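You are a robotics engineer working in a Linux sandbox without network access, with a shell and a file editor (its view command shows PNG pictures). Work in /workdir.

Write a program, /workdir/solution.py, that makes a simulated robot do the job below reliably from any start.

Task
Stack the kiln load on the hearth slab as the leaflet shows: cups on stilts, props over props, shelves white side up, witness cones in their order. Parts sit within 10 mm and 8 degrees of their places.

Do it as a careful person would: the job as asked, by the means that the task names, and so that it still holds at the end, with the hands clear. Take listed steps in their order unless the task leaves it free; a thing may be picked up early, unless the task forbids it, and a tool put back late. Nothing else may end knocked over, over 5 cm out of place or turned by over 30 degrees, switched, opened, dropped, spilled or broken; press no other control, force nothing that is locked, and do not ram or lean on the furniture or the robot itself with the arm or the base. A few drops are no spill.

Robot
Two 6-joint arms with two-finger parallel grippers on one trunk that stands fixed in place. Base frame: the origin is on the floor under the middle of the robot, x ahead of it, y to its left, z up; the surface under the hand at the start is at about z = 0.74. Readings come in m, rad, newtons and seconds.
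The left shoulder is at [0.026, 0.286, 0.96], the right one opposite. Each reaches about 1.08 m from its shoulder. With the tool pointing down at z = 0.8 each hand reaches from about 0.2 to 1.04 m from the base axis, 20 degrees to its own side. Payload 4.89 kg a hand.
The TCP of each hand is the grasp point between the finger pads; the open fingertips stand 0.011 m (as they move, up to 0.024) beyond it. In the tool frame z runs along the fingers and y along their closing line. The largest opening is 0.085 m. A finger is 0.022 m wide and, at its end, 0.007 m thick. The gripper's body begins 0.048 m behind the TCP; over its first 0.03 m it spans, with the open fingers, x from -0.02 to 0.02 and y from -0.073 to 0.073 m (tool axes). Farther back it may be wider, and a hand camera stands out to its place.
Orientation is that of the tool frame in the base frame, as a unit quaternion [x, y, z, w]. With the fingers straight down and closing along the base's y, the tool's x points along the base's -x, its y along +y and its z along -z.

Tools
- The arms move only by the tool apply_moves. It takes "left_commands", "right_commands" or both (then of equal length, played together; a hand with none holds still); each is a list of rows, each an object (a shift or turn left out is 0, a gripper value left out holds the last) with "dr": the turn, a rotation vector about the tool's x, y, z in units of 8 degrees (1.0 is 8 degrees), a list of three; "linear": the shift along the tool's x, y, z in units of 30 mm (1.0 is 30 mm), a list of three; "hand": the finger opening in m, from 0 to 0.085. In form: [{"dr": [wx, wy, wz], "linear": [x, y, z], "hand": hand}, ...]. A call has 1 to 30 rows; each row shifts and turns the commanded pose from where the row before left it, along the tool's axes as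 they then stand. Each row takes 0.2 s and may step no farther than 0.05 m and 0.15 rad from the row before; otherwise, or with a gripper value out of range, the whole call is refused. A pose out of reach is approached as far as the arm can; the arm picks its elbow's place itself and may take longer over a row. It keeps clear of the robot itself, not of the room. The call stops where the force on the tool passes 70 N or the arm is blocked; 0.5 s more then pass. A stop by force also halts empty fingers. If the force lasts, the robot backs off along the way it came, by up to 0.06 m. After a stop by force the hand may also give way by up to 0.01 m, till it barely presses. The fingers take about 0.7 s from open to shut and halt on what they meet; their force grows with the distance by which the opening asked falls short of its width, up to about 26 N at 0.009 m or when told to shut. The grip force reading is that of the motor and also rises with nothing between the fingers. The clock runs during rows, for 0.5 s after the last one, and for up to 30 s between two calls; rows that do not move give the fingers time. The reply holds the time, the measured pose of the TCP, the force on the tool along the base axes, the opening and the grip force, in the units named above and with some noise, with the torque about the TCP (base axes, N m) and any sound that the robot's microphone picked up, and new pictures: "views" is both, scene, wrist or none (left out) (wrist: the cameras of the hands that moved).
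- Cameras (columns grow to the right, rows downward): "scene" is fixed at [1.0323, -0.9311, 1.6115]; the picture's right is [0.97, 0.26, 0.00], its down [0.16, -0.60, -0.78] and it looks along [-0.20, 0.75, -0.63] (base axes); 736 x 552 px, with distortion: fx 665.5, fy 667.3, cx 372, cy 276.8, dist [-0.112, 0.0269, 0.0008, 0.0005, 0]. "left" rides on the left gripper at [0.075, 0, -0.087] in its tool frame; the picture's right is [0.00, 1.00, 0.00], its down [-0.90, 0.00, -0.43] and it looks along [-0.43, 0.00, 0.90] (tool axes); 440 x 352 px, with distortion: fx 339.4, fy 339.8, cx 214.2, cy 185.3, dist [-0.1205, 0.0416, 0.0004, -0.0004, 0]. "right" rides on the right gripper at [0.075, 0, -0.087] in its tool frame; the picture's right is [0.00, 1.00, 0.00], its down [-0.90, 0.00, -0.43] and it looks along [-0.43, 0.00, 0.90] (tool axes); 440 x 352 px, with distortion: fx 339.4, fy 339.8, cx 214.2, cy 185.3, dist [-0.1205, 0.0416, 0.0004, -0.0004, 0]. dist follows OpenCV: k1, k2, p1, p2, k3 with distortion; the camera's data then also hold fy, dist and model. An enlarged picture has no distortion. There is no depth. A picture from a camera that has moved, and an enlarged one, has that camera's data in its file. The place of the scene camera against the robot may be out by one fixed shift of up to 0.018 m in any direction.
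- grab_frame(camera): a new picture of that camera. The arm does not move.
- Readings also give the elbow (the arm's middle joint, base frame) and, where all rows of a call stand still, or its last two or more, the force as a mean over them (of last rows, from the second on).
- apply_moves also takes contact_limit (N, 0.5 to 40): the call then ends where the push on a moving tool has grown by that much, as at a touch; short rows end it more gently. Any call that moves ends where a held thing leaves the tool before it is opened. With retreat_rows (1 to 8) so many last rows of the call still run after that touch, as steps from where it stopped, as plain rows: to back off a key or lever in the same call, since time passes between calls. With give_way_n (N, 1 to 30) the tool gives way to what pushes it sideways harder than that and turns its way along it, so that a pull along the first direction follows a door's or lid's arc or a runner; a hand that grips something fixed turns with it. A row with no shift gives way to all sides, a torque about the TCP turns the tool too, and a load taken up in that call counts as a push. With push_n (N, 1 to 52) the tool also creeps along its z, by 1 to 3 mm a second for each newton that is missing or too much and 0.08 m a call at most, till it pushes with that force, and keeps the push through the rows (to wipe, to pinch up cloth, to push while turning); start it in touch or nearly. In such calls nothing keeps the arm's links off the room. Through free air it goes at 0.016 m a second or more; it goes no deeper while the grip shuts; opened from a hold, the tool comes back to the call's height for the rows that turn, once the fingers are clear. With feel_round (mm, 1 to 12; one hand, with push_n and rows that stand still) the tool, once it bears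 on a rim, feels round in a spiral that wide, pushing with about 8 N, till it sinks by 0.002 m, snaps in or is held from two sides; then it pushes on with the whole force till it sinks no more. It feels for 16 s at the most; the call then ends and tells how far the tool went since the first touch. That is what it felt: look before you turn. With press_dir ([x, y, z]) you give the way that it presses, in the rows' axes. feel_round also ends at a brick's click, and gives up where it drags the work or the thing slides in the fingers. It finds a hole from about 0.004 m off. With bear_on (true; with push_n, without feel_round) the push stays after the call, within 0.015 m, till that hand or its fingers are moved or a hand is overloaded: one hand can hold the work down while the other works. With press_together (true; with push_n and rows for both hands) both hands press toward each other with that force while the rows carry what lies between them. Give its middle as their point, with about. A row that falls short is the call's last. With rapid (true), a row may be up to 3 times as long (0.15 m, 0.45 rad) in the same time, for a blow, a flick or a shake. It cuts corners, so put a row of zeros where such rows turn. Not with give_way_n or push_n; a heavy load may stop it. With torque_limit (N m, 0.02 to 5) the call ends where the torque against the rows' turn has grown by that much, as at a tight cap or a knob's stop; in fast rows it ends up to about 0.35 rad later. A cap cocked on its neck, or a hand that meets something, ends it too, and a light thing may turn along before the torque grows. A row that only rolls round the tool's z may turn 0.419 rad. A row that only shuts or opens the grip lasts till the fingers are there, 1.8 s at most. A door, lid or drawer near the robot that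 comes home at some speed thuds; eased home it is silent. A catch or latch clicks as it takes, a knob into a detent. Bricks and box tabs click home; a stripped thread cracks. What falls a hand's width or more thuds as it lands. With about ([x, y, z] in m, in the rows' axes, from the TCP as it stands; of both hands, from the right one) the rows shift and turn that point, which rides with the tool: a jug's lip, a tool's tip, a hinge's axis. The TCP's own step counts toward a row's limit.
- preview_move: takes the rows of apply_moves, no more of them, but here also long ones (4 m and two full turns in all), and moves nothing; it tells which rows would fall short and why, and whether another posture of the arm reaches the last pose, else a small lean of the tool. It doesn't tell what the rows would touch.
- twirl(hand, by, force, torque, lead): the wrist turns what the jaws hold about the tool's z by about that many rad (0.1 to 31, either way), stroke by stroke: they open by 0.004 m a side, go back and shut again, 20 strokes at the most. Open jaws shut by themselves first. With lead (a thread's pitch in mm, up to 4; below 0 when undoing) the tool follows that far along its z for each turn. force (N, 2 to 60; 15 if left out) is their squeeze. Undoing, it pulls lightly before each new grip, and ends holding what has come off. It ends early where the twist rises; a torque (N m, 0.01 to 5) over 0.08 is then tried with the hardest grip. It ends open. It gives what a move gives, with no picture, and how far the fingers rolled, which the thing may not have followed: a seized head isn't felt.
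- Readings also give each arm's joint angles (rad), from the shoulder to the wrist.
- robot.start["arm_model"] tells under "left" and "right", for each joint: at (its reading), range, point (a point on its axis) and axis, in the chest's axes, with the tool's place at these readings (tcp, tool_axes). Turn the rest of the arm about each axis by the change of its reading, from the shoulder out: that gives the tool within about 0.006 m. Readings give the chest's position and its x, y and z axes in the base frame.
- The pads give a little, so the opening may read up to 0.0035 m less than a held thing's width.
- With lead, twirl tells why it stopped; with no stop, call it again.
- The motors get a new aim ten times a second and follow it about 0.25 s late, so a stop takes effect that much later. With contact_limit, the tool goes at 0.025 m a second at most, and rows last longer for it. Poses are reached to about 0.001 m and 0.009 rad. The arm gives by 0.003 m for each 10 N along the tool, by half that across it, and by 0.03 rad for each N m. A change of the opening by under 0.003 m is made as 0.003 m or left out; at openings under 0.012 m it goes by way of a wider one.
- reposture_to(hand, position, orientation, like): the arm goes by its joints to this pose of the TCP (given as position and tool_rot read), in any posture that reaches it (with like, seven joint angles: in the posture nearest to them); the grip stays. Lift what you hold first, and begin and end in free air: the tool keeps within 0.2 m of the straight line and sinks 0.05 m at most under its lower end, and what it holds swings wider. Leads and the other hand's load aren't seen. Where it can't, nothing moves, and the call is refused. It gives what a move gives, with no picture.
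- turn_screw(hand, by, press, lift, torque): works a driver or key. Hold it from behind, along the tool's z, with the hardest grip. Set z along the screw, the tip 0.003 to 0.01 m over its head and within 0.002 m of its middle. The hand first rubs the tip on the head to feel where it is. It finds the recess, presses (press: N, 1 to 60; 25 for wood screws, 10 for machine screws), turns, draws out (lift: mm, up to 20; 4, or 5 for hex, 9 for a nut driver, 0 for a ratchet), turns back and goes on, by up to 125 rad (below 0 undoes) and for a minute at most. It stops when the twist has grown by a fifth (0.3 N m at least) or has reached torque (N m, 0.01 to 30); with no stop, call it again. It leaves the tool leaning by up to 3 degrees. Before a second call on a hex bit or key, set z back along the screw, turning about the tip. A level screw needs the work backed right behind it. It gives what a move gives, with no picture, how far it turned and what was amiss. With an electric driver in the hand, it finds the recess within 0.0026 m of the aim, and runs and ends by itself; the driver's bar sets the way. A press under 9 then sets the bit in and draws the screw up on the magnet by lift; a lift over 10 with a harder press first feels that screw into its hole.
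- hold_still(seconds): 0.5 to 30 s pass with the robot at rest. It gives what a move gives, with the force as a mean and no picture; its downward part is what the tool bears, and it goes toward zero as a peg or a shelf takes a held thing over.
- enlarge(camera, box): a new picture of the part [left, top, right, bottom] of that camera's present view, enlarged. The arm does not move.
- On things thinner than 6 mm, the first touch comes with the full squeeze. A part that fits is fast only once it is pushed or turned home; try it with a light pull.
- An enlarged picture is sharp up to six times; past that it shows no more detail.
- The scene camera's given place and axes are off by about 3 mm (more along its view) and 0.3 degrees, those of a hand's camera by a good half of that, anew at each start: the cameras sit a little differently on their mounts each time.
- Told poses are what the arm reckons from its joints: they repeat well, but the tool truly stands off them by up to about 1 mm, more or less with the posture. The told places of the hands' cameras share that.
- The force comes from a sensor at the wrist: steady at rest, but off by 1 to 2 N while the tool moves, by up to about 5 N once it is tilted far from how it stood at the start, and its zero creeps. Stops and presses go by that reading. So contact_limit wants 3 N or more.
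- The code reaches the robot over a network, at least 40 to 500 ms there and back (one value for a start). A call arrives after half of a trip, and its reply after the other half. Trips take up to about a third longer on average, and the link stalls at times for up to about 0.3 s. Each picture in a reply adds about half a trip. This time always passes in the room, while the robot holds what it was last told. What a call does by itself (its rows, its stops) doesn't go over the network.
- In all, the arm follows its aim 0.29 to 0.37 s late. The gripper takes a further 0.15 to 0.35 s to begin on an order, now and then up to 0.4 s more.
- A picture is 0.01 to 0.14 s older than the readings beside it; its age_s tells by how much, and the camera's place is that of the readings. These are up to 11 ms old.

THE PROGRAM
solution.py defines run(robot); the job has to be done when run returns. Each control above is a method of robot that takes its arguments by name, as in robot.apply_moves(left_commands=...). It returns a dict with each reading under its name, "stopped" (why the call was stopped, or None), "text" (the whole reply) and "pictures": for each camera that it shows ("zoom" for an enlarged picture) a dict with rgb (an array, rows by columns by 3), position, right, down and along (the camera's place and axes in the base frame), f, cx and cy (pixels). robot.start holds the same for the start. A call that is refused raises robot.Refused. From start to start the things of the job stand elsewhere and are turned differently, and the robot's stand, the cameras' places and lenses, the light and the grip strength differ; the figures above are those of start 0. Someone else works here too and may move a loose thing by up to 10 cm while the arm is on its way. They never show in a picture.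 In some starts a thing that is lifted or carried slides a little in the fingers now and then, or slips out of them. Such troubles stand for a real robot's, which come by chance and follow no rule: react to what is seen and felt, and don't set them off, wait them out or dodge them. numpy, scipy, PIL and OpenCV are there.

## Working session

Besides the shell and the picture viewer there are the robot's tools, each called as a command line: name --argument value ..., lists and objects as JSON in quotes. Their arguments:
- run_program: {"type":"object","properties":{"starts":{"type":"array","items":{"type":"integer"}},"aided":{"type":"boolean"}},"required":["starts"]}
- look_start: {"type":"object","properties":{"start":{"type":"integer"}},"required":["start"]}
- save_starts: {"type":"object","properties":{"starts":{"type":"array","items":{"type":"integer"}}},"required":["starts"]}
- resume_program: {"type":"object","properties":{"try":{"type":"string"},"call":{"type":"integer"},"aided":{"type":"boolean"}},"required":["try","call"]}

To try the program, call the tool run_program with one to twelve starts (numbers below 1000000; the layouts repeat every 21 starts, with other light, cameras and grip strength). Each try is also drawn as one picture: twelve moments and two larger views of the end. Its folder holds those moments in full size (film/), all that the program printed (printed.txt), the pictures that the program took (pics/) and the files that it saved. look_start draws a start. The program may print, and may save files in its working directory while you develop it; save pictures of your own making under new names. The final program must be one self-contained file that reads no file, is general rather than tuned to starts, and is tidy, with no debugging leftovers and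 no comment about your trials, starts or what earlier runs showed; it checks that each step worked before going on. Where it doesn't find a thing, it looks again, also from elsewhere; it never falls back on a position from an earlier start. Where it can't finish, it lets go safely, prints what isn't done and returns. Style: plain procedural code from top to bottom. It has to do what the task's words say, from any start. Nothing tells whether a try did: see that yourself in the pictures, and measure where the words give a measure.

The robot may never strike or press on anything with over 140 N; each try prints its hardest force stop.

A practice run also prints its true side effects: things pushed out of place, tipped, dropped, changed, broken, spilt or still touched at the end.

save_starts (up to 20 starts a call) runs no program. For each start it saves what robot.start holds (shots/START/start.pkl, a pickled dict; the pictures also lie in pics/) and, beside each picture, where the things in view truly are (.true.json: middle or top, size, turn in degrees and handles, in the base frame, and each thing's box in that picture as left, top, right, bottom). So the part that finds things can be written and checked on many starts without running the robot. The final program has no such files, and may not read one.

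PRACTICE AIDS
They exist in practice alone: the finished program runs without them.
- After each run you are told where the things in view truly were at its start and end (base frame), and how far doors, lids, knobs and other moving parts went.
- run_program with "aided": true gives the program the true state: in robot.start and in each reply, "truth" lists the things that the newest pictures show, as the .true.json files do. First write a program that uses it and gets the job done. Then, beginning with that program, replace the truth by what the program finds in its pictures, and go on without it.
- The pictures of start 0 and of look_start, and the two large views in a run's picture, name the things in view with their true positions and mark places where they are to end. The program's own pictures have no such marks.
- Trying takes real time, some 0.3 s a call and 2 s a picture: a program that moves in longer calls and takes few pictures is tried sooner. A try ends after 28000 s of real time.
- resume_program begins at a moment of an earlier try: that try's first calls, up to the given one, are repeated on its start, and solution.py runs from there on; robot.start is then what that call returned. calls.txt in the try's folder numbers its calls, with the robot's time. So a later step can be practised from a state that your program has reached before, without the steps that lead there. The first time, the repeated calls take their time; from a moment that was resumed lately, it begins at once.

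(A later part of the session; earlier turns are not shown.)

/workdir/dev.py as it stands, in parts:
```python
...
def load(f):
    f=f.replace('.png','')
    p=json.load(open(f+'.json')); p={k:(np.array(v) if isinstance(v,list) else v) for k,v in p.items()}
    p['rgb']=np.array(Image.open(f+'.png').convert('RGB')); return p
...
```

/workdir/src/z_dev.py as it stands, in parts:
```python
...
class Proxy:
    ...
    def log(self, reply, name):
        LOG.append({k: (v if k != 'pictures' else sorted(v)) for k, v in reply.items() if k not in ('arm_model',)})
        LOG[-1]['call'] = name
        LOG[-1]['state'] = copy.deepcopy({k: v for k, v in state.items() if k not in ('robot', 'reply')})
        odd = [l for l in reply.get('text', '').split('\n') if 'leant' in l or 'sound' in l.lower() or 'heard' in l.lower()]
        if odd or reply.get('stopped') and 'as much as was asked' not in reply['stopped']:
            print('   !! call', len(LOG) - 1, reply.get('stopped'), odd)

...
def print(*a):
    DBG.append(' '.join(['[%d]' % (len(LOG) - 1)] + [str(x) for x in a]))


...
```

run_program --starts '[42,44,46,47,48,58,60,61]' --aided true

```text
start 42: the program ran to its end; ended at 686 s after 209 calls; force stops 0; side effects: none; picture: runs/031_start42/film.png
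truly, at the start (base frame, m): hearth slab middle [0.806, 0.039, 0.755], turned -46.0 degrees; tall kiln prop middle [0.677, 0.266, 0.772], turned 133.0 degrees; short kiln prop middle [0.731, 0.203, 0.765], turned 157.0 degrees; tall kiln prop middle [0.745, 0.379, 0.772], turned 122.0 degrees; short kiln prop middle [0.671, 0.178, 0.765], turned 41.0 degrees; tall kiln prop middle [0.566, 0.27, 0.772], turned 167.0 degrees; short kiln prop middle [0.673, -0.029, 0.765], turned 67.0 degrees; kiln stilt middle [0.627, 0.126, 0.746], turned -160.0 degrees; chalky espresso cup middle [0.648, 0.346, 0.761], turned 104.0 degrees; kiln stilt middle [0.539, 0.092, 0.746], turned 114.0 degrees; chalky espresso cup middle [0.744, -0.095, 0.761], turned -66.0 degrees; kiln shelf middle [0.994, -0.11, 0.826], turned 135.0 degrees; kiln shelf middle [1.028, -0.144, 0.826], turned 135.0 degrees; cone holder middle [0.572, -0.092, 0.746], turned 107.0 degrees; witness cone middle [0.936, -0.315, 0.76], turned 172.0 degrees; witness cone middle [0.832, -0.219, 0.76], turned -96.0 degrees
truly, at the end (base frame, m): hearth slab middle [0.806, 0.039, 0.755], turned -46.0 degrees; tall kiln prop middle [0.85, 0.08, 0.802], turned 109.0 degrees; short kiln prop middle [0.731, 0.203, 0.765], turned 157.0 degrees; tall kiln prop middle [0.721, 0.041, 0.802], turned 121.0 degrees; short kiln prop middle [0.671, 0.178, 0.765], turned 41.0 degrees; tall kiln prop middle [0.735, -0.051, 0.768], turned 50.0 degrees; short kiln prop middle [0.673, -0.029, 0.765], turned 67.0 degrees; kiln stilt middle [0.781, 0.076, 0.776], turned -167.0 degrees; chalky espresso cup middle [0.78, 0.077, 0.804], turned 100.0 degrees; kiln stilt middle [0.84, 0.013, 0.776], turned -167.0 degrees; chalky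 espresso cup middle [0.838, 0.013, 0.804], turned 11.0 degrees; kiln shelf middle [0.994, -0.11, 0.826], turned 135.0 degrees; kiln shelf middle [1.028, -0.144, 0.826], turned 135.0 degrees; cone holder middle [0.572, -0.092, 0.746], turned 107.0 degrees; witness cone middle [0.936, -0.315, 0.76], turned 172.0 degrees; witness cone middle [0.832, -0.219, 0.76], turned -96.0 degrees
[40] Trouble: the fingers missed the second stilt
[42] Trouble: the second stilt is not where it was
[107] Trouble: a move was stopped: stopped in row 19 (right hand): the held thing left the tool; the commanded
[127] Trouble: the third tall prop was not found
[208] Not done: third tall prop, first shelf, holder, yellow cone, pink cone, purple cone, first short prop, second short prop, third short prop, second shelf, dish

start 44: the program ran to its end; ended at 743 s after 230 calls; force stops 0; side effects: none; picture: runs/031_start44/film.png
truly, at the start (base frame, m): hearth slab middle [0.806, 0.029, 0.755], turned -45.0 degrees; tall kiln prop middle [0.622, 0.166, 0.772], turned 143.0 degrees; short kiln prop middle [0.526, 0.031, 0.765], turned 160.0 degrees; tall kiln prop middle [0.569, 0.066, 0.772], turned 151.0 degrees; short kiln prop middle [0.586, 0.006, 0.765], turned 112.0 degrees; tall kiln prop middle [0.745, 0.164, 0.772], turned -58.0 degrees; short kiln prop middle [0.771, 0.432, 0.765], turned -98.0 degrees; kiln stilt middle [0.707, -0.125, 0.746], turned -7.0 degrees; chalky espresso cup middle [0.661, 0.08, 0.761], turned -150.0 degrees; kiln stilt middle [0.616, 0.251, 0.746], turned 117.0 degrees; chalky espresso cup middle [0.552, 0.193, 0.761], turned 72.0 degrees; kiln shelf middle [1.043, -0.117, 0.826], turned 135.0 degrees; kiln shelf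 middle [1.08, -0.147, 0.826], turned 135.0 degrees; cone holder middle [0.644, -0.044, 0.746], turned -138.0 degrees; witness cone middle [0.882, -0.083, 0.76], turned -79.0 degrees; witness cone middle [0.963, -0.279, 0.76], turned 108.0 degrees
truly, at the end (base frame, m): hearth slab middle [0.806, 0.029, 0.755], turned -45.0 degrees; tall kiln prop middle [0.722, 0.028, 0.802], turned 147.0 degrees; short kiln prop middle [0.526, 0.031, 0.765], turned 160.0 degrees; tall kiln prop middle [0.85, 0.071, 0.802], turned 150.0 degrees; short kiln prop middle [0.586, 0.006, 0.765], turned 112.0 degrees; tall kiln prop middle [0.806, -0.057, 0.802], turned -33.0 degrees; short kiln prop middle [0.382, 0.014, 0.765], turned -95.0 degrees; kiln stilt middle [0.781, 0.065, 0.776], turned -45.0 degrees; chalky espresso cup middle [0.783, 0.065, 0.804], turned -155.0 degrees; kiln stilt middle [0.843, 0.002, 0.776], turned 76.0 degrees; chalky espresso cup middle [0.844, 0.003, 0.804], turned 52.0 degrees; kiln shelf middle [1.034, -0.129, 0.826], turned 152.0 degrees; kiln shelf middle [1.08, -0.147, 0.826], turned -142.0 degrees; cone holder middle [0.644, -0.044, 0.746], turned -138.0 degrees; witness cone middle [0.882, -0.083, 0.76], turned -79.0 degrees; witness cone middle [0.963, -0.279, 0.76], turned 108.0 degrees
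[128] Trouble: a move was stopped: stopped in row 7 (right hand): the held thing left the tool; the commanded 
[148] Trouble: the first shelf was not found
[168] Trouble: the first shelf was not found
[188] Trouble: the first shelf was not found
[229] Not done: first shelf, holder, yellow cone, pink cone, purple cone, first short prop, second short prop, third short prop, second shelf, dish

start 46: the program ran to its end; ended at 403 s after 126 calls; force stops 0; side effects: none; picture: runs/031_start46/film.png
truly, at the start (base frame, m): hearth slab middle [0.802, 0.042, 0.755], turned -127.0 degrees; tall kiln prop middle [0.784, 0.44, 0.772], turned -132.0 degrees; short kiln prop middle [0.685, 0.115, 0.765], turned -20.0 degrees; tall kiln prop middle [0.797, 0.35, 0.772], turned -100.0 degrees; short kiln prop middle [0.625, 0.054, 0.765], turned 131.0 degrees; tall kiln prop middle [0.742, 0.273, 0.772], turned 28.0 degrees; short kiln prop middle [0.554, 0.161, 0.765], turned -14.0 degrees; kiln stilt middle [0.69, 0.19, 0.746], turned 35.0 degrees; chalky espresso cup middle [0.508, 0.213, 0.761], turned 102.0 degrees; kiln stilt middle [0.472, 0.046, 0.746], turned 81.0 degrees; chalky espresso cup middle [0.572, -0.004, 0.761], turned -160.0 degrees; kiln shelf middle [1.03, -0.139, 0.826], turned 0.0 degrees; kiln shelf middle [1.044, -0.185, 0.826], turned 0.0 degrees; cone holder middle [0.594, -0.1, 0.746], turned 22.0 degrees; witness cone middle [0.759, -0.154, 0.76], turned 62.0 degrees; witness cone middle [0.87, -0.105, 0.76], turned -146.0 degrees
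truly, at the end (base frame, m): hearth slab middle [0.802, 0.042, 0.755], turned -127.0 degrees; tall kiln prop middle [0.784, 0.44, 0.772], turned -132.0 degrees; short kiln prop middle [0.685, 0.115, 0.765], turned -20.0 degrees; tall kiln prop middle [0.851, 0.002, 0.802], turned -38.0 degrees; short kiln prop middle [0.625, 0.054, 0.765], turned 131.0 degrees; tall kiln prop middle [0.79, 0.125, 0.802], turned 30.0 degrees; short kiln prop middle [0.554, 0.161, 0.765], turned -14.0 degrees; kiln stilt middle [0.782, 0.002, 0.776], turned -6.0 degrees; chalky espresso cup middle [0.836, 0.069, 0.804], turned 93.0 degrees; chalky espresso cup middle [0.785, 0.003, 0.804], turned -156.0 degrees; kiln shelf middle [1.03, -0.139, 0.826], turned 0.0 degrees; kiln shelf middle [1.044, -0.185, 0.826], turned 0.0 degrees; cone holder middle [0.594, -0.1, 0.746], turned 22.0 degrees; witness cone middle [0.759, -0.154, 0.76], turned 62.0 degrees; witness cone middle [0.87, -0.105, 0.76], turned -146.0 degrees; witness cone middle [0.724, -0.186, 0.76], turned 176.0 degrees
[99] Trouble: the fingers missed the third tall prop
[104] Trouble: the fingers missed the third tall prop
[109] Trouble: the fingers missed the third tall prop
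[114] Trouble: the fingers missed the third tall prop
[125] Not done: third tall prop, first shelf, holder, yellow cone, pink cone, purple cone, first short prop, second short prop, third short prop, second shelf, dish

start 47: the program ran to its end; ended at 931 s after 335 calls; force stops 0; side effects: none; picture: runs/031_start47/film.png
truly, at the start (base frame, m): hearth slab middle [0.816, 0.066, 0.755], turned -43.0 degrees; tall kiln prop middle [0.503, 0.031, 0.772], turned -40.0 degrees; short kiln prop middle [0.592, 0.139, 0.765], turned -169.0 degrees; tall kiln prop middle [0.666, 0.313, 0.772], turned -6.0 degrees; short kiln prop middle [0.615, -0.105, 0.765], turned 133.0 degrees; tall kiln prop middle [0.752, 0.417, 0.772], turned 179.0 degrees; short kiln prop middle [0.581, -0.035, 0.765], turned -143.0 degrees; kiln stilt middle [0.658, 0.03, 0.746], turned 87.0 degrees; chalky espresso cup middle [0.578, 0.318, 0.761], turned 36.0 degrees; kiln stilt middle [0.679, 0.174, 0.746], turned 111.0 degrees; chalky espresso cup middle [0.553, 0.207, 0.761], turned -58.0 degrees; kiln shelf middle [0.992, -0.116, 0.826], turned 135.0 degrees; kiln shelf middle [1.027, -0.148, 0.826], turned 135.0 degrees; cone holder middle [0.725, -0.094, 0.746], turned -74.0 degrees; witness cone middle [0.821, -0.219, 0.76], turned -172.0 degrees; witness cone middle [1.033, -0.263, 0.76], turned -162.0 degrees
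truly, at the end (base frame, m): hearth slab middle [0.816, 0.066, 0.755], turned -43.0 degrees; tall kiln prop middle [0.819, -0.018, 0.802], turned -50.0 degrees; short kiln prop middle [0.592, 0.139, 0.765], turned -169.0 degrees; tall kiln prop middle [0.732, 0.062, 0.802], turned -16.0 degrees; short kiln prop middle [0.615, -0.105, 0.765], turned 133.0 degrees; short kiln prop middle [0.581, -0.035, 0.765], turned -143.0 degrees; kiln stilt middle [0.852, 0.041, 0.776], turned -163.0 degrees; chalky espresso cup middle [0.851, 0.04, 0.804], turned -61.0 degrees; kiln shelf middle [0.816, 0.068, 0.839], turned -132.0 degrees; kiln shelf middle [1.027, -0.148, 0.826], turned -42.0 degrees; cone holder middle [0.808, 0.057, 0.85], turned -42.0 degrees; witness cone middle [0.789, 0.073, 0.868], turned -162.0 degrees; witness cone middle [0.778, -0.354, 0.76], turned 10.0 degrees; witness cone middle [0.946, -0.263, 0.76], turned 110.0 degrees; terracotta salt dish middle [0.703, -0.258, 0.751], turned 119.0 degrees
[211] Trouble: the cone does not go into its socket
[233] Trouble: the yellow cone is not where it was
[253] Trouble: the yellow cone was not found
[273] Trouble: the yellow cone was not found
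[334] Not done: yellow cone, pink cone, purple cone, first short prop, second short prop, third short prop, second shelf, dish

start 48: the program ran to its end; ended at 478 s after 160 calls; force stops 0; side effects: none; picture: runs/031_start48/film.png
truly, at the start (base frame, m): hearth slab middle [0.78, 0.003, 0.755], turned -43.0 degrees; tall kiln prop middle [0.626, 0.163, 0.772], turned -13.0 degrees; short kiln prop middle [0.651, 0.114, 0.765], turned 136.0 degrees; tall kiln prop middle [0.686, 0.346, 0.772], turned -56.0 degrees; short kiln prop middle [0.516, -0.085, 0.765], turned 43.0 degrees; tall kiln prop middle [0.741, 0.142, 0.772], turned 57.0 degrees; short kiln prop middle [0.675, 0.219, 0.765], turned -75.0 degrees; kiln stilt middle [0.532, -0.004, 0.746], turned 175.0 degrees; chalky espresso cup middle [0.566, 0.107, 0.761], turned 38.0 degrees; kiln stilt middle [0.569, 0.253, 0.746], turned -167.0 degrees; chalky espresso cup middle [0.52, 0.178, 0.761], turned -71.0 degrees; kiln shelf middle [1.017, -0.109, 0.826], turned 135.0 degrees; kiln shelf middle [1.047, -0.147, 0.826], turned 135.0 degrees; cone holder middle [0.771, -0.209, 0.746], turned -112.0 degrees; witness cone middle [0.891, -0.121, 0.76], turned -68.0 degrees; witness cone middle [1.079, -0.209, 0.76], turned 57.0 degrees
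truly, at the end (base frame, m): hearth slab middle [0.78, 0.003, 0.755], turned -43.0 degrees; tall kiln prop middle [0.696, 0.001, 0.802], turned -18.0 degrees; short kiln prop middle [0.651, 0.114, 0.765], turned 136.0 degrees; short kiln prop middle [0.516, -0.085, 0.765], turned 43.0 degrees; tall kiln prop middle [0.784, -0.081, 0.802], turned 39.0 degrees; short kiln prop middle [0.675, 0.219, 0.765], turned -75.0 degrees; kiln stilt middle [0.818, -0.018, 0.776], turned -165.0 degrees; chalky espresso cup middle [0.818, -0.019, 0.804], turned -73.0 degrees; kiln shelf middle [0.779, 0.004, 0.839], turned -132.0 degrees; kiln shelf middle [1.047, -0.147, 0.826], turned -50.0 degrees; cone holder middle [0.773, -0.004, 0.85], turned -43.0 degrees; witness cone middle [0.755, 0.016, 0.868], turned -43.0 degrees; witness cone middle [1.079, -0.209, 0.76], turned 57.0 degrees; witness cone middle [0.879, -0.074, 0.76], turned 97.0 degrees; terracotta salt dish middle [0.611, -0.143, 0.751], turned -42.0 degrees
[107] Trouble: the way to the pink cone is not free
[158] Trouble: no hand can get at the pink cone
[158] Trouble: no hand can get at the pink cone
[158] Trouble: no hand can get at the pink cone
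[159] Not done: pink cone, purple cone, first short prop, second short prop, third short prop, second shelf, dish

start 58: the program ran to its end; ended at 902 s after 281 calls; force stops 0; side effects: none; picture: runs/031_start58/film.png
truly, at the start (base frame, m): hearth slab middle [0.751, 0.006, 0.755], turned -136.0 degrees; tall kiln prop middle [0.627, 0.302, 0.772], turned 139.0 degrees; short kiln prop middle [0.659, 0.366, 0.765], turned -138.0 degrees; tall kiln prop middle [0.776, 0.377, 0.772], turned 140.0 degrees; short kiln prop middle [0.619, 0.071, 0.765], turned -124.0 degrees; tall kiln prop middle [0.644, 0.251, 0.772], turned -113.0 degrees; short kiln prop middle [0.492, 0.117, 0.765], turned 101.0 degrees; kiln stilt middle [0.612, 0.195, 0.746], turned 149.0 degrees; chalky espresso cup middle [0.542, -0.099, 0.761], turned 33.0 degrees; kiln stilt middle [0.593, 0.128, 0.746], turned -61.0 degrees; chalky espresso cup middle [0.713, 0.202, 0.761], turned -152.0 degrees; kiln shelf middle [1.032, -0.14, 0.826], turned 0.0 degrees; kiln shelf middle [1.056, -0.182, 0.826], turned 0.0 degrees; cone holder middle [0.701, -0.214, 0.746], turned -42.0 degrees; witness cone middle [0.817, -0.213, 0.76], turned 38.0 degrees; witness cone middle [0.761, -0.152, 0.76], turned 71.0 degrees
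truly, at the end (base frame, m): hearth slab middle [0.751, 0.006, 0.755], turned -136.0 degrees; tall kiln prop middle [0.666, 0.007, 0.802], turned 126.0 degrees; short kiln prop middle [0.665, 0.005, 0.869], turned -147.0 degrees; tall kiln prop middle [0.751, 0.09, 0.802], turned 163.0 degrees; short kiln prop middle [0.751, 0.092, 0.869], turned -123.0 degrees; kiln stilt middle [0.726, -0.03, 0.776], turned -15.0 degrees; chalky espresso cup middle [0.724, -0.029, 0.804], turned -156.0 degrees; kiln shelf middle [0.752, 0.006, 0.839], turned -135.0 degrees; kiln shelf middle [0.752, 0.006, 0.898], turned -136.0 degrees; cone holder middle [0.744, 0.012, 0.85], turned -135.0 degrees; witness cone middle [0.725, -0.005, 0.868], turned -15.0 degrees; terracotta salt dish middle [0.743, 0.01, 0.914], turned 22.0 degrees
[280] The load is stacked.

start 60: the program ran to its end; ended at 774 s after 249 calls; force stops 0; side effects: none; picture: runs/031_start60/film.png
truly, at the start (base frame, m): hearth slab middle [0.848, -0.005, 0.755], turned -36.0 degrees; tall kiln prop middle [0.713, 0.177, 0.772], turned 155.0 degrees; short kiln prop middle [0.775, -0.125, 0.765], turned 138.0 degrees; tall kiln prop middle [0.759, 0.152, 0.772], turned 101.0 degrees; short kiln prop middle [0.804, 0.32, 0.765], turned 143.0 degrees; tall kiln prop middle [0.74, 0.083, 0.772], turned 117.0 degrees; short kiln prop middle [0.624, 0.015, 0.765], turned 160.0 degrees; kiln stilt middle [0.584, -0.061, 0.746], turned -137.0 degrees; chalky espresso cup middle [0.684, 0.309, 0.761], turned -24.0 degrees; kiln stilt middle [0.47, 0.129, 0.746], turned 140.0 degrees; chalky espresso cup middle [0.616, 0.205, 0.761], turned -152.0 degrees; kiln shelf middle [1.051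, -0.164, 0.826], turned 135.0 degrees; kiln shelf middle [1.093, -0.189, 0.826], turned 135.0 degrees; cone holder middle [0.816, -0.26, 0.746], turned -28.0 degrees; witness cone middle [0.782, -0.192, 0.76], turned 85.0 degrees; witness cone middle [0.686, -0.144, 0.76], turned 135.0 degrees
truly, at the end (base frame, m): hearth slab middle [0.848, -0.005, 0.755], turned -36.0 degrees; tall kiln prop middle [0.862, -0.087, 0.802], turned 156.0 degrees; short kiln prop middle [0.763, -0.019, 0.869], turned 141.0 degrees; tall kiln prop middle [0.764, -0.018, 0.802], turned 127.0 degrees; short kiln prop middle [0.861, -0.089, 0.869], turned 157.0 degrees; kiln stilt middle [0.887, -0.025, 0.776], turned -155.0 degrees; chalky espresso cup middle [0.886, -0.024, 0.804], turned -152.0 degrees; kiln shelf middle [0.847, -0.005, 0.839], turned -126.0 degrees; kiln shelf middle [0.847, -0.004, 0.898], turned -125.0 degrees; cone holder middle [0.843, -0.017, 0.85], turned -36.0 degrees; witness cone middle [0.845, -0.014, 0.868], turned -35.0 degrees; witness cone middle [0.866, -0.034, 0.868], turned -157.0 degrees; terracotta salt dish middle [0.84, -0.013, 0.914], turned 117.0 degrees
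[248] The load is stacked.

start 61: the program ran to its end; ended at 772 s after 282 calls; force stops 0; side effects: none; picture: runs/031_start61/film.png
truly, at the start (base frame, m): hearth slab middle [0.812, 0.042, 0.755], turned -41.0 degrees; tall kiln prop middle [0.603, 0.268, 0.772], turned 61.0 degrees; short kiln prop middle [0.665, -0.173, 0.765], turned 110.0 degrees; tall kiln prop middle [0.619, 0.013, 0.772], turned 48.0 degrees; short kiln prop middle [0.679, 0.236, 0.765], turned 98.0 degrees; tall kiln prop middle [0.669, 0.114, 0.772], turned -153.0 degrees; short kiln prop middle [0.838, 0.375, 0.765], turned 94.0 degrees; kiln stilt middle [0.73, 0.156, 0.746], turned 52.0 degrees; chalky espresso cup middle [0.599, 0.154, 0.761], turned -16.0 degrees; kiln stilt middle [0.506, 0.057, 0.746], turned -30.0 degrees; chalky espresso cup middle [0.5, 0.196, 0.761], turned -106.0 degrees; kiln shelf middle [1.004, -0.132, 0.826], turned 135.0 degrees; kiln shelf middle [1.038, -0.165, 0.826], turned 135.0 degrees; cone holder middle [0.779, -0.208, 0.746], turned 107.0 degrees; witness cone middle [0.706, -0.101, 0.76], turned 143.0 degrees; witness cone middle [0.566, 0.011, 0.76], turned -136.0 degrees
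truly, at the end (base frame, m): hearth slab middle [0.812, 0.042, 0.755], turned -41.0 degrees; tall kiln prop middle [0.817, -0.042, 0.802], turned 35.0 degrees; short kiln prop middle [0.726, 0.036, 0.869], turned 100.0 degrees; tall kiln prop middle [0.727, 0.035, 0.802], turned -150.0 degrees; short kiln prop middle [0.817, -0.042, 0.869], turned 99.0 degrees; kiln stilt middle [0.85, 0.021, 0.776], turned 81.0 degrees; chalky espresso cup middle [0.849, 0.023, 0.804], turned -50.0 degrees; kiln shelf middle [0.812, 0.043, 0.839], turned -131.0 degrees; kiln shelf middle [0.812, 0.043, 0.898], turned -131.0 degrees; cone holder middle [0.805, 0.033, 0.85], turned -39.0 degrees; witness cone middle [0.803, 0.034, 0.868], turned 82.0 degrees; witness cone middle [0.828, 0.019, 0.868], turned -39.0 degrees; terracotta salt dish middle [0.804, 0.035, 0.914], turned 43.0 degrees
[281] The load is stacked.
```

```bash
cd /workdir; cat > ev.py <<'P'
import sys,glob,pickle,numpy as np
def events(d):
    L=pickle.load(open(d+'/log.pkl','rb'))
    return L
if __name__=='__main__':
    d=glob.glob('/workdir/runs/%s_start%s'%(sys.argv[1],sys.argv[2]))[0]
    a,b=(int(sys.argv[3]),int(sys.argv[4])) if len(sys.argv)>3 else (0,9999)
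    for l in open(d+'/dbg.txt'):
        if l.startswith('['):
            n=int(l[1:l.index(']')])
        if a<=n<=b: print(l.rstrip()[:230])
P
python3 ev.py 031 42 25 130; python3 - <<'P'
import pickle
L=pickle.load(open('/workdir/runs/031_start42/log.pkl','rb'))
for n in (107,108):
    print(L[n]['text'][:900]); print()
print([k for k in L[105]]); 
for n in range(95,112):
    print(n,L[n]['call'],L[n].get('t'),L[n].get('right_position'),L[n].get('right_opening'),L[n].get('right_grip_force'),[ (t['centre'],t['tilt']) for t in L[n].get('truth',[]) if 'tall' in t['name']] if isinstance(L[n].get('truth'),list) else L[n].get('truth'))
P
```

```text
[26]   grip 32.8 28.5 [ 0.1 -0.  -0.4]
[28]   held 0.61 False [ 1.2  0.1 -1.8] [-0.  2.  0.] open 32.8
[31]   down 0.2 [-0.3  0.3] [-0.6 -0.8 -0.2]
[34]   look 0.78 [-0.8 -0.  -0. ] [-0. -0. -0.]
[34]   off [-1.1 -0.4 -0. ] -119.9
[34] second stilt right 1.3 tilt 12
[36]   look 0.86 [ 0.6 -0.9 -0. ] [ 0. -0.  2.]
[39]   grip 24.9 0.2 [ 0.4 -0.4  0.3]
[40] Trouble: the fingers missed the second stilt
[41] second stilt right 1.3 tilt 12
[42]   look 0.00 [-0.7  0.3  0. ] [-0. -0. 10.]
[42] Trouble: the second stilt is not where it was
[44]    looked 0 []
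[44] second stilt right 1.3 tilt 12
[46]   look 0.93 [ 0.3  0.  -0. ] [ 0. -0.  0.]
[49]   grip 33.3 28.2 [ 0.3  0.3 -0.1]
[51]   held 0.46 True [ 0.7  0.2 -1.3] [ 0. -5.  0.] open 33.3
[54]   down 3.1 [-0.3 -0.3] [ 0.2 -1.   1.1]
[57]   look 0.89 [-1.2  0.8 -0. ] [ 0.  0. -2.]
[57]   off [-1.4 -0.8 -0. ] -121.9
[57] blue cup right 0.1 tilt 24
[58]   look 0.87 [-0.3 -1.3  0. ] [ 0. -0.  0.]
[61]   grip 48.7 16.9 [ 0.6 -0.4 -0. ]
[63]   held 0.78 False [-0.3  0.3  0.1] [ 0. -0. -0.] open 48.7
[66]   down 0.6 [0.1 0.9] [-0.8 -1.8 -0.8]
[68]   look 0.79 [-0.2  0.4  0. ] [0. 0. 0.]
[68]   off [-0.2 -1.6  0. ] -130.0
[68] green cup right 0.0 tilt 12
[69]   look 0.81 [ 0.4 -0.5  0. ] [-0.  0.  0.]
[72]   grip 49.3 17.3 [-0.5 -0.1 -0.5]
[74]   held 0.83 False [ 0.8 -0.7 -0.6] [-0.1 -0.7  0. ] open 49.3
[77]   down 0.2 [0.1 0.2] [-0.2 -1.   0.9]
[79]   look 0.85 [-0.9 -0.1  0. ] [-0. -0. -0.]
[79]   off [ 0.9 -0.1  0. ] 9.6
[79] first tall prop right 0.1 tilt 12
[80]   look 0.83 [-0.  -0.8  0. ] [-0.  0. -0.]
[83]   grip 25.5 24.4 [0.  0.7 0.4]
[85]   held 0.81 False [ 0.6 -0.1 -0.1] [-0.1  1.1  0. ] open 25.5
[88]   down -0.2 [ 0.2 -0.4] [-0.4 -1.3 -0.1]
[90]   look 0.80 [-0.3 -0.1 -0. ] [-0. -0. -0.]
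[90]   off [ 0.3 -0.8 -0. ] 99.7
[90] second tall prop right 0.6 tilt 45
[91]   look 0.84 [-0.4 -1.1  0. ] [ 0.  0. -0.]
[94]   grip 24.1 28.4 [-0.   0.5 -0.1]
[96]   held 0.72 True [-0.5  0.1  0.2] [-0. -4.  0.] open 24.1
[99]   down 1.4 [0.4 0.3] [-0.7 -3.9 -1.4]
[101]   look 0.78 [-0.7  0.   0. ] [ 0.  0. -0.]
[101]   off [-0.3 -0.1  0. ] 110.3
[101] third tall prop right 0.0 tilt 0
[102]   look 0.86 [ 0.3 -1.1  0. ] [-0. -0.  0.]
[105]   grip 26.0 25.0 [-0.4  0.2  0.6]
[107]    !! call 107 stopped in row 19 (right hand): the held thing left the tool; the commanded pose is now the measured one []
[107] Trouble: a move was stopped: stopped in row 19 (right hand): the held thing left the tool; the commanded pose is now the measured one
[109]    looked 0 ['third tall prop']
[111]    looked 1 ['third tall prop']
[119]    looked 2 ['third tall prop']
[127]    looked 3 ['third tall prop']
[127] Trouble: the third tall prop was not found
[129]    looked 0 ['third tall prop']
t: 326.5
left_position: [0.1319, 0.2583, 1.1604]
left_tool_rot: [0.002, 1.0, -0.001, 0.0]
left_force: [0.0, 0.1, 0.5]
left_ft_torque: [-0.03, -0.01, -0.01]
left_opening: 0.0851
left_grip_force: 0.2
left_joint angles: [0.288, -0.902, 0.0, 1.998, 1.096, 1.569, 0.286]
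left_elbow: [-0.2619, 0.508, 1.223]
right_position: [0.8034, -0.0461, 0.9431]
right_tool_rot: [0.621, 0.784, -0.003, 0.002]
right_force: [-0.4, -0.4, 0.0]
right_ft_torque: [0.07, -0.03, -0.01]
right_opening: 0.0157
right_grip_force: 0.0
right_joint angles: [0.307, 0.897, 0.0, 0.775, 1.67, 1.576, 1.644]
right_elbow: [0.3749, -0.3129, 1.2251]
right joints allow a turn about the tool's z of: [1.396, -4.712]
chest position: [0.0001, -0.0001, 0.96]
chest axes: [[1.0, -0.0001, 0.0001], [0.0001, 1.0, 0.0001], [-0.0001, -0.0001, 1.0]]
stopped in row 19 (right hand): the held thing left the tool; the commanded pose is now the measured 

t: 330.1
left_position: [0.132, 0.2585, 1.1603]
left_tool_rot: [0.002, 1.0, -0.001, 0.0]
left_force: [0.2, 0.5, 0.1]
left_ft_torque: [-0.08, 0.02, 0.0]
left_opening: 0.0851
left_grip_force: 0.1
left_joint angles: [0.288, -0.902, 0.0, 1.998, 1.096, 1.569, 0.286]
left_elbow: [-0.2619, 0.508, 1.223]
right_position: [0.752, -0.0603, 0.9895]
right_tool_rot: [-0.132, 0.991, 0.002, 0.001]
right_force: [-0.3, -0.3, -0.2]
right_ft_torque: [0.09, -0.04, 0.0]
right_opening: 0.0851
right_grip_force: 0.0
right_joint angles: [0.305, 0.716, 0.0, 0.983, 1.7, 1.567, 0.042]
right_elbow: [0.3239, -0.3289, 1.281]
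right joints allow a turn about the tool's z of: [2.967, -2.967]
chest position: [0.0002, 0.0, 0.96]
chest axes: [[1.0, 0.0, -0.0001], [0.0, 1.0, -0.0001], [0.0001, 0.0001, 1.0]]

['stopped', 'text', 't', 'left_position', 'left_tool_rot', 'left_force', 'left_mean force', 'left_ft_torque', 'left_opening', 'left_grip_force', 'left_joint angles', 'left_elbow', 'right_position', 'right_tool_rot', 'right_force', 'right_mean force', 'right_ft_torque', 'right_opening', 'right_grip_force', 'right_joint angles', 'right_elbow', "right joints allow a turn about the tool's z of", 'chest position', 'chest axes', 'truth', 'pictures', 'call', 'state']
95 apply_moves 292.2 [0.7404, 0.3738, 0.8125] 0.0241 28.3 [([0.85, 0.08, 0.802], 0), ([0.745, 0.379, 0.793], 1), ([0.566, 0.27, 0.772], 0)]
96 apply_moves 298.0 [0.7163, 0.0345, 0.8448] 0.0241 28.3 [([0.85, 0.08, 0.802], 0), ([0.721, 0.041, 0.825], 0), ([0.566, 0.27, 0.772], 0)]
97 apply_moves 299.1 [0.7186, 0.0376, 0.8428] 0.0241 28.2 [([0.85, 0.08, 0.802], 0), ([0.722, 0.042, 0.822], 4), ([0.566, 0.27, 0.772], 0)]
98 apply_moves 300.8 [0.7191, 0.038, 0.8263] 0.0241 28.4 [([0.85, 0.08, 0.802], 0), ([0.723, 0.043, 0.806], 4), ([0.566, 0.27, 0.772], 0)]
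99 apply_moves 302.8 [0.7192, 0.0378, 0.8238] 0.0241 27.9 [([0.85, 0.08, 0.802], 0), ([0.723, 0.043, 0.803], 4), ([0.566, 0.27, 0.772], 0)]
100 apply_moves 304.9 [0.7192, 0.0378, 0.8238] 0.0403 0.0 [([0.85, 0.08, 0.802], 0), ([0.721, 0.041, 0.802], 0), ([0.566, 0.27, 0.772], 0)]
101 apply_moves 307.1 [0.6959, 0.006, 0.869] 0.0403 0.1 [([0.85, 0.08, 0.802], 0), ([0.721, 0.041, 0.802], 0), ([0.566, 0.27, 0.772], 0)]
102 apply_moves 313.3 [0.5654, 0.271, 0.8613] 0.0403 0.0 [([0.85, 0.08, 0.802], 0), ([0.721, 0.041, 0.802], 0), ([0.566, 0.27, 0.772], 0)]
103 apply_moves 315.0 [0.5662, 0.2689, 0.8472] 0.0403 0.2 [([0.85, 0.08, 0.802], 0), ([0.721, 0.041, 0.802], 0), ([0.566, 0.27, 0.772], 0)]
104 apply_moves 318.1 [0.5664, 0.2692, 0.7915] 0.04 0.1 [([0.85, 0.08, 0.802], 0), ([0.721, 0.041, 0.802], 0), ([0.566, 0.27, 0.772], 0)]
105 apply_moves 320.3 [0.5662, 0.2691, 0.7914] 0.026 25.0 [([0.85, 0.08, 0.802], 0), ([0.721, 0.041, 0.802], 0), ([0.566, 0.27, 0.773], 0)]
106 apply_moves 321.6 [0.5665, 0.2689, 0.8119] 0.026 25.8 [([0.85, 0.08, 0.802], 0), ([0.721, 0.041, 0.802], 0), ([0.566, 0.27, 0.793], 0)]
107 apply_moves 326.5 [0.8034, -0.0461, 0.9431] 0.0157 0.0 [([0.85, 0.08, 0.802], 0), ([0.721, 0.041, 0.802], 0), ([0.735, -0.051, 0.768], 123)]
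108 apply_moves 330.1 [0.752, -0.0603, 0.9895] 0.0851 0.0 [([0.85, 0.08, 0.802], 0), ([0.721, 0.041, 0.802], 0), ([0.735, -0.051, 0.768], 123)]
109 apply_moves 333.0 [0.7899, -0.0971, 0.9896] 0.0851 0.1 [([0.85, 0.08, 0.802], 0), ([0.721, 0.041, 0.802], 0), ([0.735, -0.051, 0.768], 123)]
110 apply_moves 338.5 [0.7509, 0.007, 0.9827] 0.0851 0.0 [([0.85, 0.08, 0.802], 0), ([0.721, 0.041, 0.802], 0), ([0.735, -0.051, 0.768], 123)]
111 apply_moves 344.6 [0.857, -0.0992, 0.9847] 0.0851 0.1 [([0.85, 0.08, 0.802], 0), ([0.721, 0.041, 0.802], 0), ([0.735, -0.051, 0.768], 123)]
```

```bash
cd /workdir && cat > ev2.py <<'P'
import sys,glob,pickle,numpy as np
from scipy.spatial.transform import Rotation
np.set_printoptions(precision=1,suppress=True,linewidth=200)
def events(d):
    L=pickle.load(open(d+'/log.pkl','rb')); known=[]; out=[]; last=None; rel={}
    for n,r in enumerate(L):
        if 'right_position' in r: last=r
        T=r.get('truth') or []
        held={h:v[0] for h,v in r['state'].get('held',{}).items()}
        for h in ('left','right'):
            if h not in held or 'right_position' not in r:
                if h not in held: rel.pop(h,None)
                continue
            p=np.array(r[h+'_position']); R=Rotation.from_quat(r[h+'_tool_rot']).as_matrix()
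            key=held[h].split()[-1]
            C=[t for t in T if key in t['name'] and np.linalg.norm(t['centre']-p)<0.11]
            if C:
                t=min(C,key=lambda t:np.linalg.norm(t['centre']-p)); x=(t['centre']-p)@R*1000
                if h in rel and rel[h][0]==held[h] and np.linalg.norm(x-rel[h][1])>2.5: out.append(f'{n} t={r["t"]} {held[h]} slid {x-rel[h][1]} base {R@(x-rel[h][1])} tilt {t["tilt"]} open {r[h+"_opening"]}')
                rel[h]=(held[h],x)
        used=set()
        new=[]
        for t in T:
            c=np.array(t['centre']); K=[k for k in range(len(known)) if known[k]['name']==t['name'] and np.linalg.norm(c-known[k]['centre'])<0.0025 and abs(known[k]['tilt']-t['tilt'])<4 and k not in used]
            if K: used.add(K[0])
            else: new.append(t)
        for t in new:
            c=np.array(t['centre']); K=[k for k in range(len(known)) if known[k]['name']==t['name'] and k not in used]
            total={'tall kiln prop':3,'short kiln prop':3,'witness cone':3,'kiln stilt':2,'chalky espresso cup':2,'kiln shelf':2}.get(t['name'],1)
            near=any(np.linalg.norm(c-last[h+'_position'])<0.11 and held[h].split()[-1] in t['name'] for h in held)
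            if sum(k['name']==t['name'] for k in known)<total and not near: known.append(t); used.add(len(known)-1); continue
            if not K: continue
            k=min(K,key=lambda k:np.linalg.norm(c-known[k]['centre'])-0.5*known[k].get('near',0))
            if not near and not known[k].get('near'): out.append(f'{n} t={last["t"]} {t["name"]} moved {known[k]["centre"]} -> {t["centre"]} yaw {known[k]["yaw"]}->{t["yaw"]} tilt {t["tilt"]}')
            known[k]=dict(t,near=near); used.add(k)
        for k in used:
            if not held: known[k]['near']=False
        if r.get('stopped') and 'as much' not in r['stopped']: out.append(f'{n} t={r["t"]} {held} '+r['stopped'][:70])
        for l in r.get('text','').split('\n'):
            if any(w in l for w in('sound','thud','leant','click','heard')): out.append(f'{n} '+l[:150])
    return out
if __name__=='__main__':
    for d in sorted(glob.glob('/workdir/runs/%s_start%s'%(sys.argv[1],sys.argv[2] if len(sys.argv)>2 else '*'))):
        print(d[-11:]); print('\n'.join('   '+e for e in events(d)))
P
python3 ev2.py 031
```

```text
031_start42
   37 t=150.4 kiln stilt moved [0.539, 0.092, 0.746] -> [0.518, 0.076, 0.747] yaw 114.0->116.0 tilt 0
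   38 t=153.3 kiln stilt moved [0.518, 0.076, 0.747] -> [0.463, 0.032, 0.746] yaw 116.0->125.0 tilt 0
   107 t=326.5 {'right': 'third tall prop'} stopped in row 19 (right hand): the held thing left the tool; the comm
031_start44
   109 t=356.2 short kiln prop moved [0.771, 0.432, 0.765] -> [0.766, 0.437, 0.765] yaw -98.0->-99.0 tilt 0
   128 t=422.5 kiln shelf moved [1.043, -0.117, 0.826] -> [1.034, -0.129, 0.826] yaw 135.0->151.0 tilt 90
   128 t=422.5 {'right': 'first shelf'} stopped in row 7 (right hand): the held thing left the tool; the comma
031_start46

031_start47
   225 t=588.2 witness cone moved [0.796, 0.064, 0.868] -> [0.795, 0.062, 0.937] yaw -161.0->-161.0 tilt 0
   226 t=589.3 witness cone moved [0.795, 0.062, 0.937] -> [0.79, 0.073, 0.934] yaw -161.0->-163.0 tilt 0
   227 t=591.1 witness cone moved [0.79, 0.073, 0.934] -> [0.79, 0.074, 0.888] yaw -163.0->-163.0 tilt 0
   228 t=592.8 witness cone moved [0.79, 0.074, 0.888] -> [0.79, 0.073, 0.871] yaw -163.0->-162.0 tilt 0
   229 t=594.7 witness cone moved [0.79, 0.073, 0.871] -> [0.789, 0.073, 0.868] yaw -162.0->-162.0 tilt 0
   335 t=930.5 witness cone moved [1.033, -0.263, 0.76] -> [0.946, -0.263, 0.76] yaw -162.0->110.0 tilt 0
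031_start48
   116 t=374.0 first shelf slid [-1.2 -0.9  4.9] base [ 2.6  4.3 -0.9] tilt 1 open 0.0093
   134 t=419.3 holder slid [-0.9 -0.1  3.7] base [-0.   0.2 -3.8] tilt 0 open 0.0267
031_start58
   206 t=673.5 purple cone slid [-13.9   9.8  -8.7] base [ -4.2 -17.8   5.6] tilt 0 open 0.014
   207 t=675.5 purple cone slid [  1.6  -0.7 -25.6] base [-3.1 -2.  25.4] tilt 0 open 0.014
   208 t=677.5 purple cone slid [  2.4   0.4 -14.5] base [-0.2 -0.8 14.7] tilt 0 open 0.014
   209 t=680.1 purple cone slid [ 1.  -0.1 -4.1] base [0.  0.2 4.2] tilt 0 open 0.014
   211 t=683.7 purple cone slid [-1.5 -1.  11.6] base [  3.2   2.2 -11.1] tilt 0 open 0.014
   212 t=688.1 purple cone slid [  5.4   0.1 -15.2] base [ 1.5  1.4 16. ] tilt 0 open 0.014
   281 t=901.5 witness cone moved [0.744, 0.014, 0.868] -> [0.725, -0.005, 0.868] yaw -16.0->-15.0 tilt 0
031_start60
   176 t=548.5 purple cone slid [  5.9   0.5 -37.3] base [-1.9  0.8 37.7] tilt 0 open 0.0139
   177 t=550.4 purple cone slid [  2.9  -0.4 -14.4] base [ 0.1  0.4 14.7] tilt 0 open 0.0139
   178 t=553.0 purple cone slid [ 1.4 -0.1 -4.6] base [ 0.3 -0.2  4.8] tilt 0 open 0.0139
   180 t=556.6 purple cone slid [ 2.8  1.7 12.4] base [  1.6  -1.4 -12.6] tilt 0 open 0.0139
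   181 t=561.0 purple cone slid [  2.4  -1.2 -15.3] base [ 0.4  1.6 15.5] tilt 0 open 0.0139
   249 t=773.2 witness cone moved [0.819, 0.0, 0.868] -> [0.866, -0.034, 0.868] yaw 83.0->-157.0 tilt 0
031_start61
   206 t=579.8 purple cone slid [ 2.1 -1.   1.2] base [ 2.4 -0.7 -0.8] tilt 0 open 0.0139
   207 t=581.4 purple cone slid [  4.6   0.3 -35.1] base [-2.3  1.5 35.3] tilt 0 open 0.0139
   208 t=583.1 purple cone slid [  3.3   0.1 -15.9] base [-0.1  0.  16.2] tilt 0 open 0.0139
   209 t=585.4 purple cone slid [ 0.3  0.3 -3.9] base [-0.6  0.1  3.9] tilt 0 open 0.0139
   211 t=588.2 purple cone slid [ 2.5  0.6 13.2] base [  2.3  -0.3 -13.3] tilt 0 open 0.0139
   212 t=592.3 purple cone slid [  1.7  -0.9 -16.8] base [-0.7  1.9 16.8] tilt 0 open 0.0139
   282 t=771.6 witness cone moved [0.783, 0.049, 0.868] -> [0.828, 0.019, 0.868] yaw -160.0->-39.0 tilt 0
```

```bash
cd /workdir && python3 ev.py 031 44 115 130; echo; python3 ev.py 031 46 85 106; echo; python3 ev.py 031 47 185 235; echo; python3 ev.py 031 48 95 112;  python3 ev.py 031 48 130 159
```

```text
[117]   held 0.85 False [-0.7  0.6  0.5] [ 0.  -1.2  0.1] open 23.9
[120]   down 0.1 [ 0.1 -0.2] [ 1.4 -1.7  2.4]
[122]   look 0.90 [1.2 0.1 0. ] [-0.  0. -0.]
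[122]   off [ 1.2 -0.   0. ] -150.2
[122] first shelf right 2.6 tilt 40
[124]   look 0.90 [-1.2 -1.1  0.1] [-0.1  0.  -0.1]
[127]   grip 9.2 21.3 [0.5 0.6 0.3]
[128]    !! call 128 stopped in row 7 (right hand): the held thing left the tool; the commanded pose is now the measured one []
[128] Trouble: a move was stopped: stopped in row 7 (right hand): the held thing left the tool; the commanded pose is now the measured one
[130]    looked 0 ['first shelf']

[86]   grip 25.9 29.4 [0.7 0.7 0. ]
[88]   held 0.53 False [-0.  -0.1 -1.6] [ 0.  -0.3 -0. ] open 25.9
[91]   down -0.4 [ 0.2 -0.1] [-0.7  0.6 -0.6]
[93]   look 0.83 [ 0.4 -1.   0. ] [-0. -0. -0.]
[93]   off [0.4 1.4 0. ] 159.9
[93] third tall prop left 4.2 tilt 65
[95]   look 0.85 [-0.4  0.3 -0. ] [ 0. -0.  0.]
[98]   grip 15.8 0.1 [  3.9  -1.2 -69.1]
[99] Trouble: the fingers missed the third tall prop
[99] third tall prop left 5.6 tilt 71 aside {'2': 13.9}
[100]   look 0.83 [ 0.1 -0.  -0. ] [ 0. -0. -0.]
[103]   grip 15.8 0.1 [ -1.2  -2.4 -68.1]
[104] Trouble: the fingers missed the third tall prop
[104] third tall prop left 5.5 tilt 71 aside {'2': 14.0}
[105]   look 0.82 [ 0.2  0.1 -0. ] [ 0. -0.  0.]

[186]   grip 15.6 20.6 [-0.5  0.4 -0.3]
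[190]   held 0.53 False [ 1.4  0.  -0.1] [ 0.   0.8 -0. ] open 15.6
[193]    level -0.2
[194]    rim 0.97 0.47 holder [-1.3  2.1  0.1] cone [1.1 0.2 0.3] to go [-5.   4.4  0. ] [-0.4  1.1 -2.3]
[194]    ways [-0.  -2.7  5.1] deepest 3.5
[195]    start [ 0.3 -0.1  0.8]
[196]    end 17 [ 1.7 -4.9  4. ] [ 1.1 -1.  -1.1]
[200]    level 0.3
[201]    rim 0.96 0.62 holder [ 1.6 -3.3  0.2] cone [-1.4 -0.7 -0.2] to go [-0.   0.1 -0. ] [ 1.3 -1.6  0.7]
[201]    ways [-0.  -2.1  5.1] deepest 3.7
[202]    start [ 0.1 -0.6 -0.2]
[203]    end 16 [ 0.8 -2.1  3.6] [ 1.5 -0.7 -1.4]
[207]    level -0.4
[208]    rim 0.95 0.62 holder [ 1.9 -2.8  0.1] cone [-0.3  0.   0.3] to go [-0.7 -0.8  0. ] [ 0.   0.2 -2.3]
[208]    ways [-0.  -2.1  4.9] deepest 3.5
[209]    start [-0.1 -0.1  1. ]
[210]    end 17 [ 3.  -8.1  3.6] [ 1.9 -1.4 -1. ]
[211] Trouble: the cone does not go into its socket
[213]   held 0.62 False [ 2.9 -0.  -1.7] [-0. -0. -0.] open 15.3
[216]   down 0.0 [0.2 0.1] [ 0.3 -2.7  0. ]
[219]   look 0.90 [-0.3 -2.1  0. ] [0.  0.  9.8]
[219]   off [-0.3 -2.   0. ] -110.6
[219] holder right 2.2 tilt 12
[221]   look 0.91 [ 3. -3.  0.] [-0.  -0.   0.3]
[224]   grip 26.9 19.2 [ 0.3  0.5 -0.8]
[226]   held 0.82 False [-0.1  0.8 -0.5] [ 0.  -0.3  0. ] open 26.9
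[229]   down 0.6 [-0.4  0.5] [ 1.3 -0.5 -0.9]
[232]   look 0.87 [-0.9 -0.8  0. ] [ 0.   0.  -0.1]
[232]   off [-0.6 -0.9  0. ] 0.2
[232] yellow cone right 1.9 tilt 12
[233]   look 0.16 [0.  1.4 0. ] [ 0. -0. -9.]
[233] Trouble: the yellow cone is not where it was
[235]    looked 0 ['yellow cone']

[97]   grip 25.7 17.1 [0.1 0.2 0.1]
[99]   held 0.53 False [ 1.5 -0.1 -1.1] [-0.   0.9  0. ] open 25.7
[102]   down -0.2 [0.6 0.1] [0.1 0.7 0.5]
[104]   look 0.74 [0.7 0.6 0. ] [-0. -0. -0.]
[104]   off [0.7 1.5 0. ] 140.1
[104] pink cone right 7.3 tilt 55 aside
[107]   look 0.91 [-1.4 -0.7  0. ] [-0.  -0.   2.1]
[107] Trouble: the way to the pink cone is not free
[107] first shelf right 2.3 tilt 50
[109]   look 0.85 [-0.7 -0.1 -1.2] [ 0.2 -0.  -0.4]
[112]   grip 8.7 21.3 [ 0.2 -0.2 -0.3]
[132]   grip 26.7 19.8 [-0.2 -0.2 -0.2]
[134]   held 0.88 True [ 0.7 -0.4  3.1] [-0.   0.6  0. ] open 26.7
[137]   down 1.0 [0.7 0.6] [-0.2  0.6  0.7]
[140]   look 0.90 [-0.1  0.1  0. ] [ 0.   0.  -0.1]
[140]   off [-0.1  0.9  0. ] -0.3
[140] yellow cone right 1.6 tilt 12
[143]   look 0.96 [-0.5 -0.4  0. ] [ 0.  -0.   1.7]
[146]   grip 13.9 17.7 [-0.3  1.   0.2]
[148]   held 0.43 True [-1.8  0.2  0.7] [ 0.  -3.3 -0. ] open 13.9
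[151]    level -0.6
[152]    rim 0.87 0.88 holder [ 1.  -1.1  0.3] cone [1.2 0.5 0.9] to go [-1.5 -5.4  0. ] [-3.8 -0.4  0.5]
[152]    ways [3.6 5.7 1.3] deepest 3.6
[153]    start [ 0.   0.4 -0.7]
[154]    end 16 [-0.  -0.4  1. ] [-0.2  1.1  1. ]
[157]   look 0.43 [0.5 0.5 0. ] [-0.  -0.  -0.3]
[158]   look 0.87 [-0.9 -0.6  0. ] [-0.  -0.  -0.2]
[158]   off [1.5 0.1 0. ] -120.5
[158] Trouble: no hand can get at the pink cone
[158] Trouble: no hand can get at the pink cone
[158] Trouble: no hand can get at the pink cone
[158] Trouble: no hand can get at the pink cone
[158] Trouble: no hand can get at the pink cone
[158] Trouble: no hand can get at the pink cone
[159] Not done: pink cone, purple cone, first short prop, second short prop, third short prop, second shelf, dish
```

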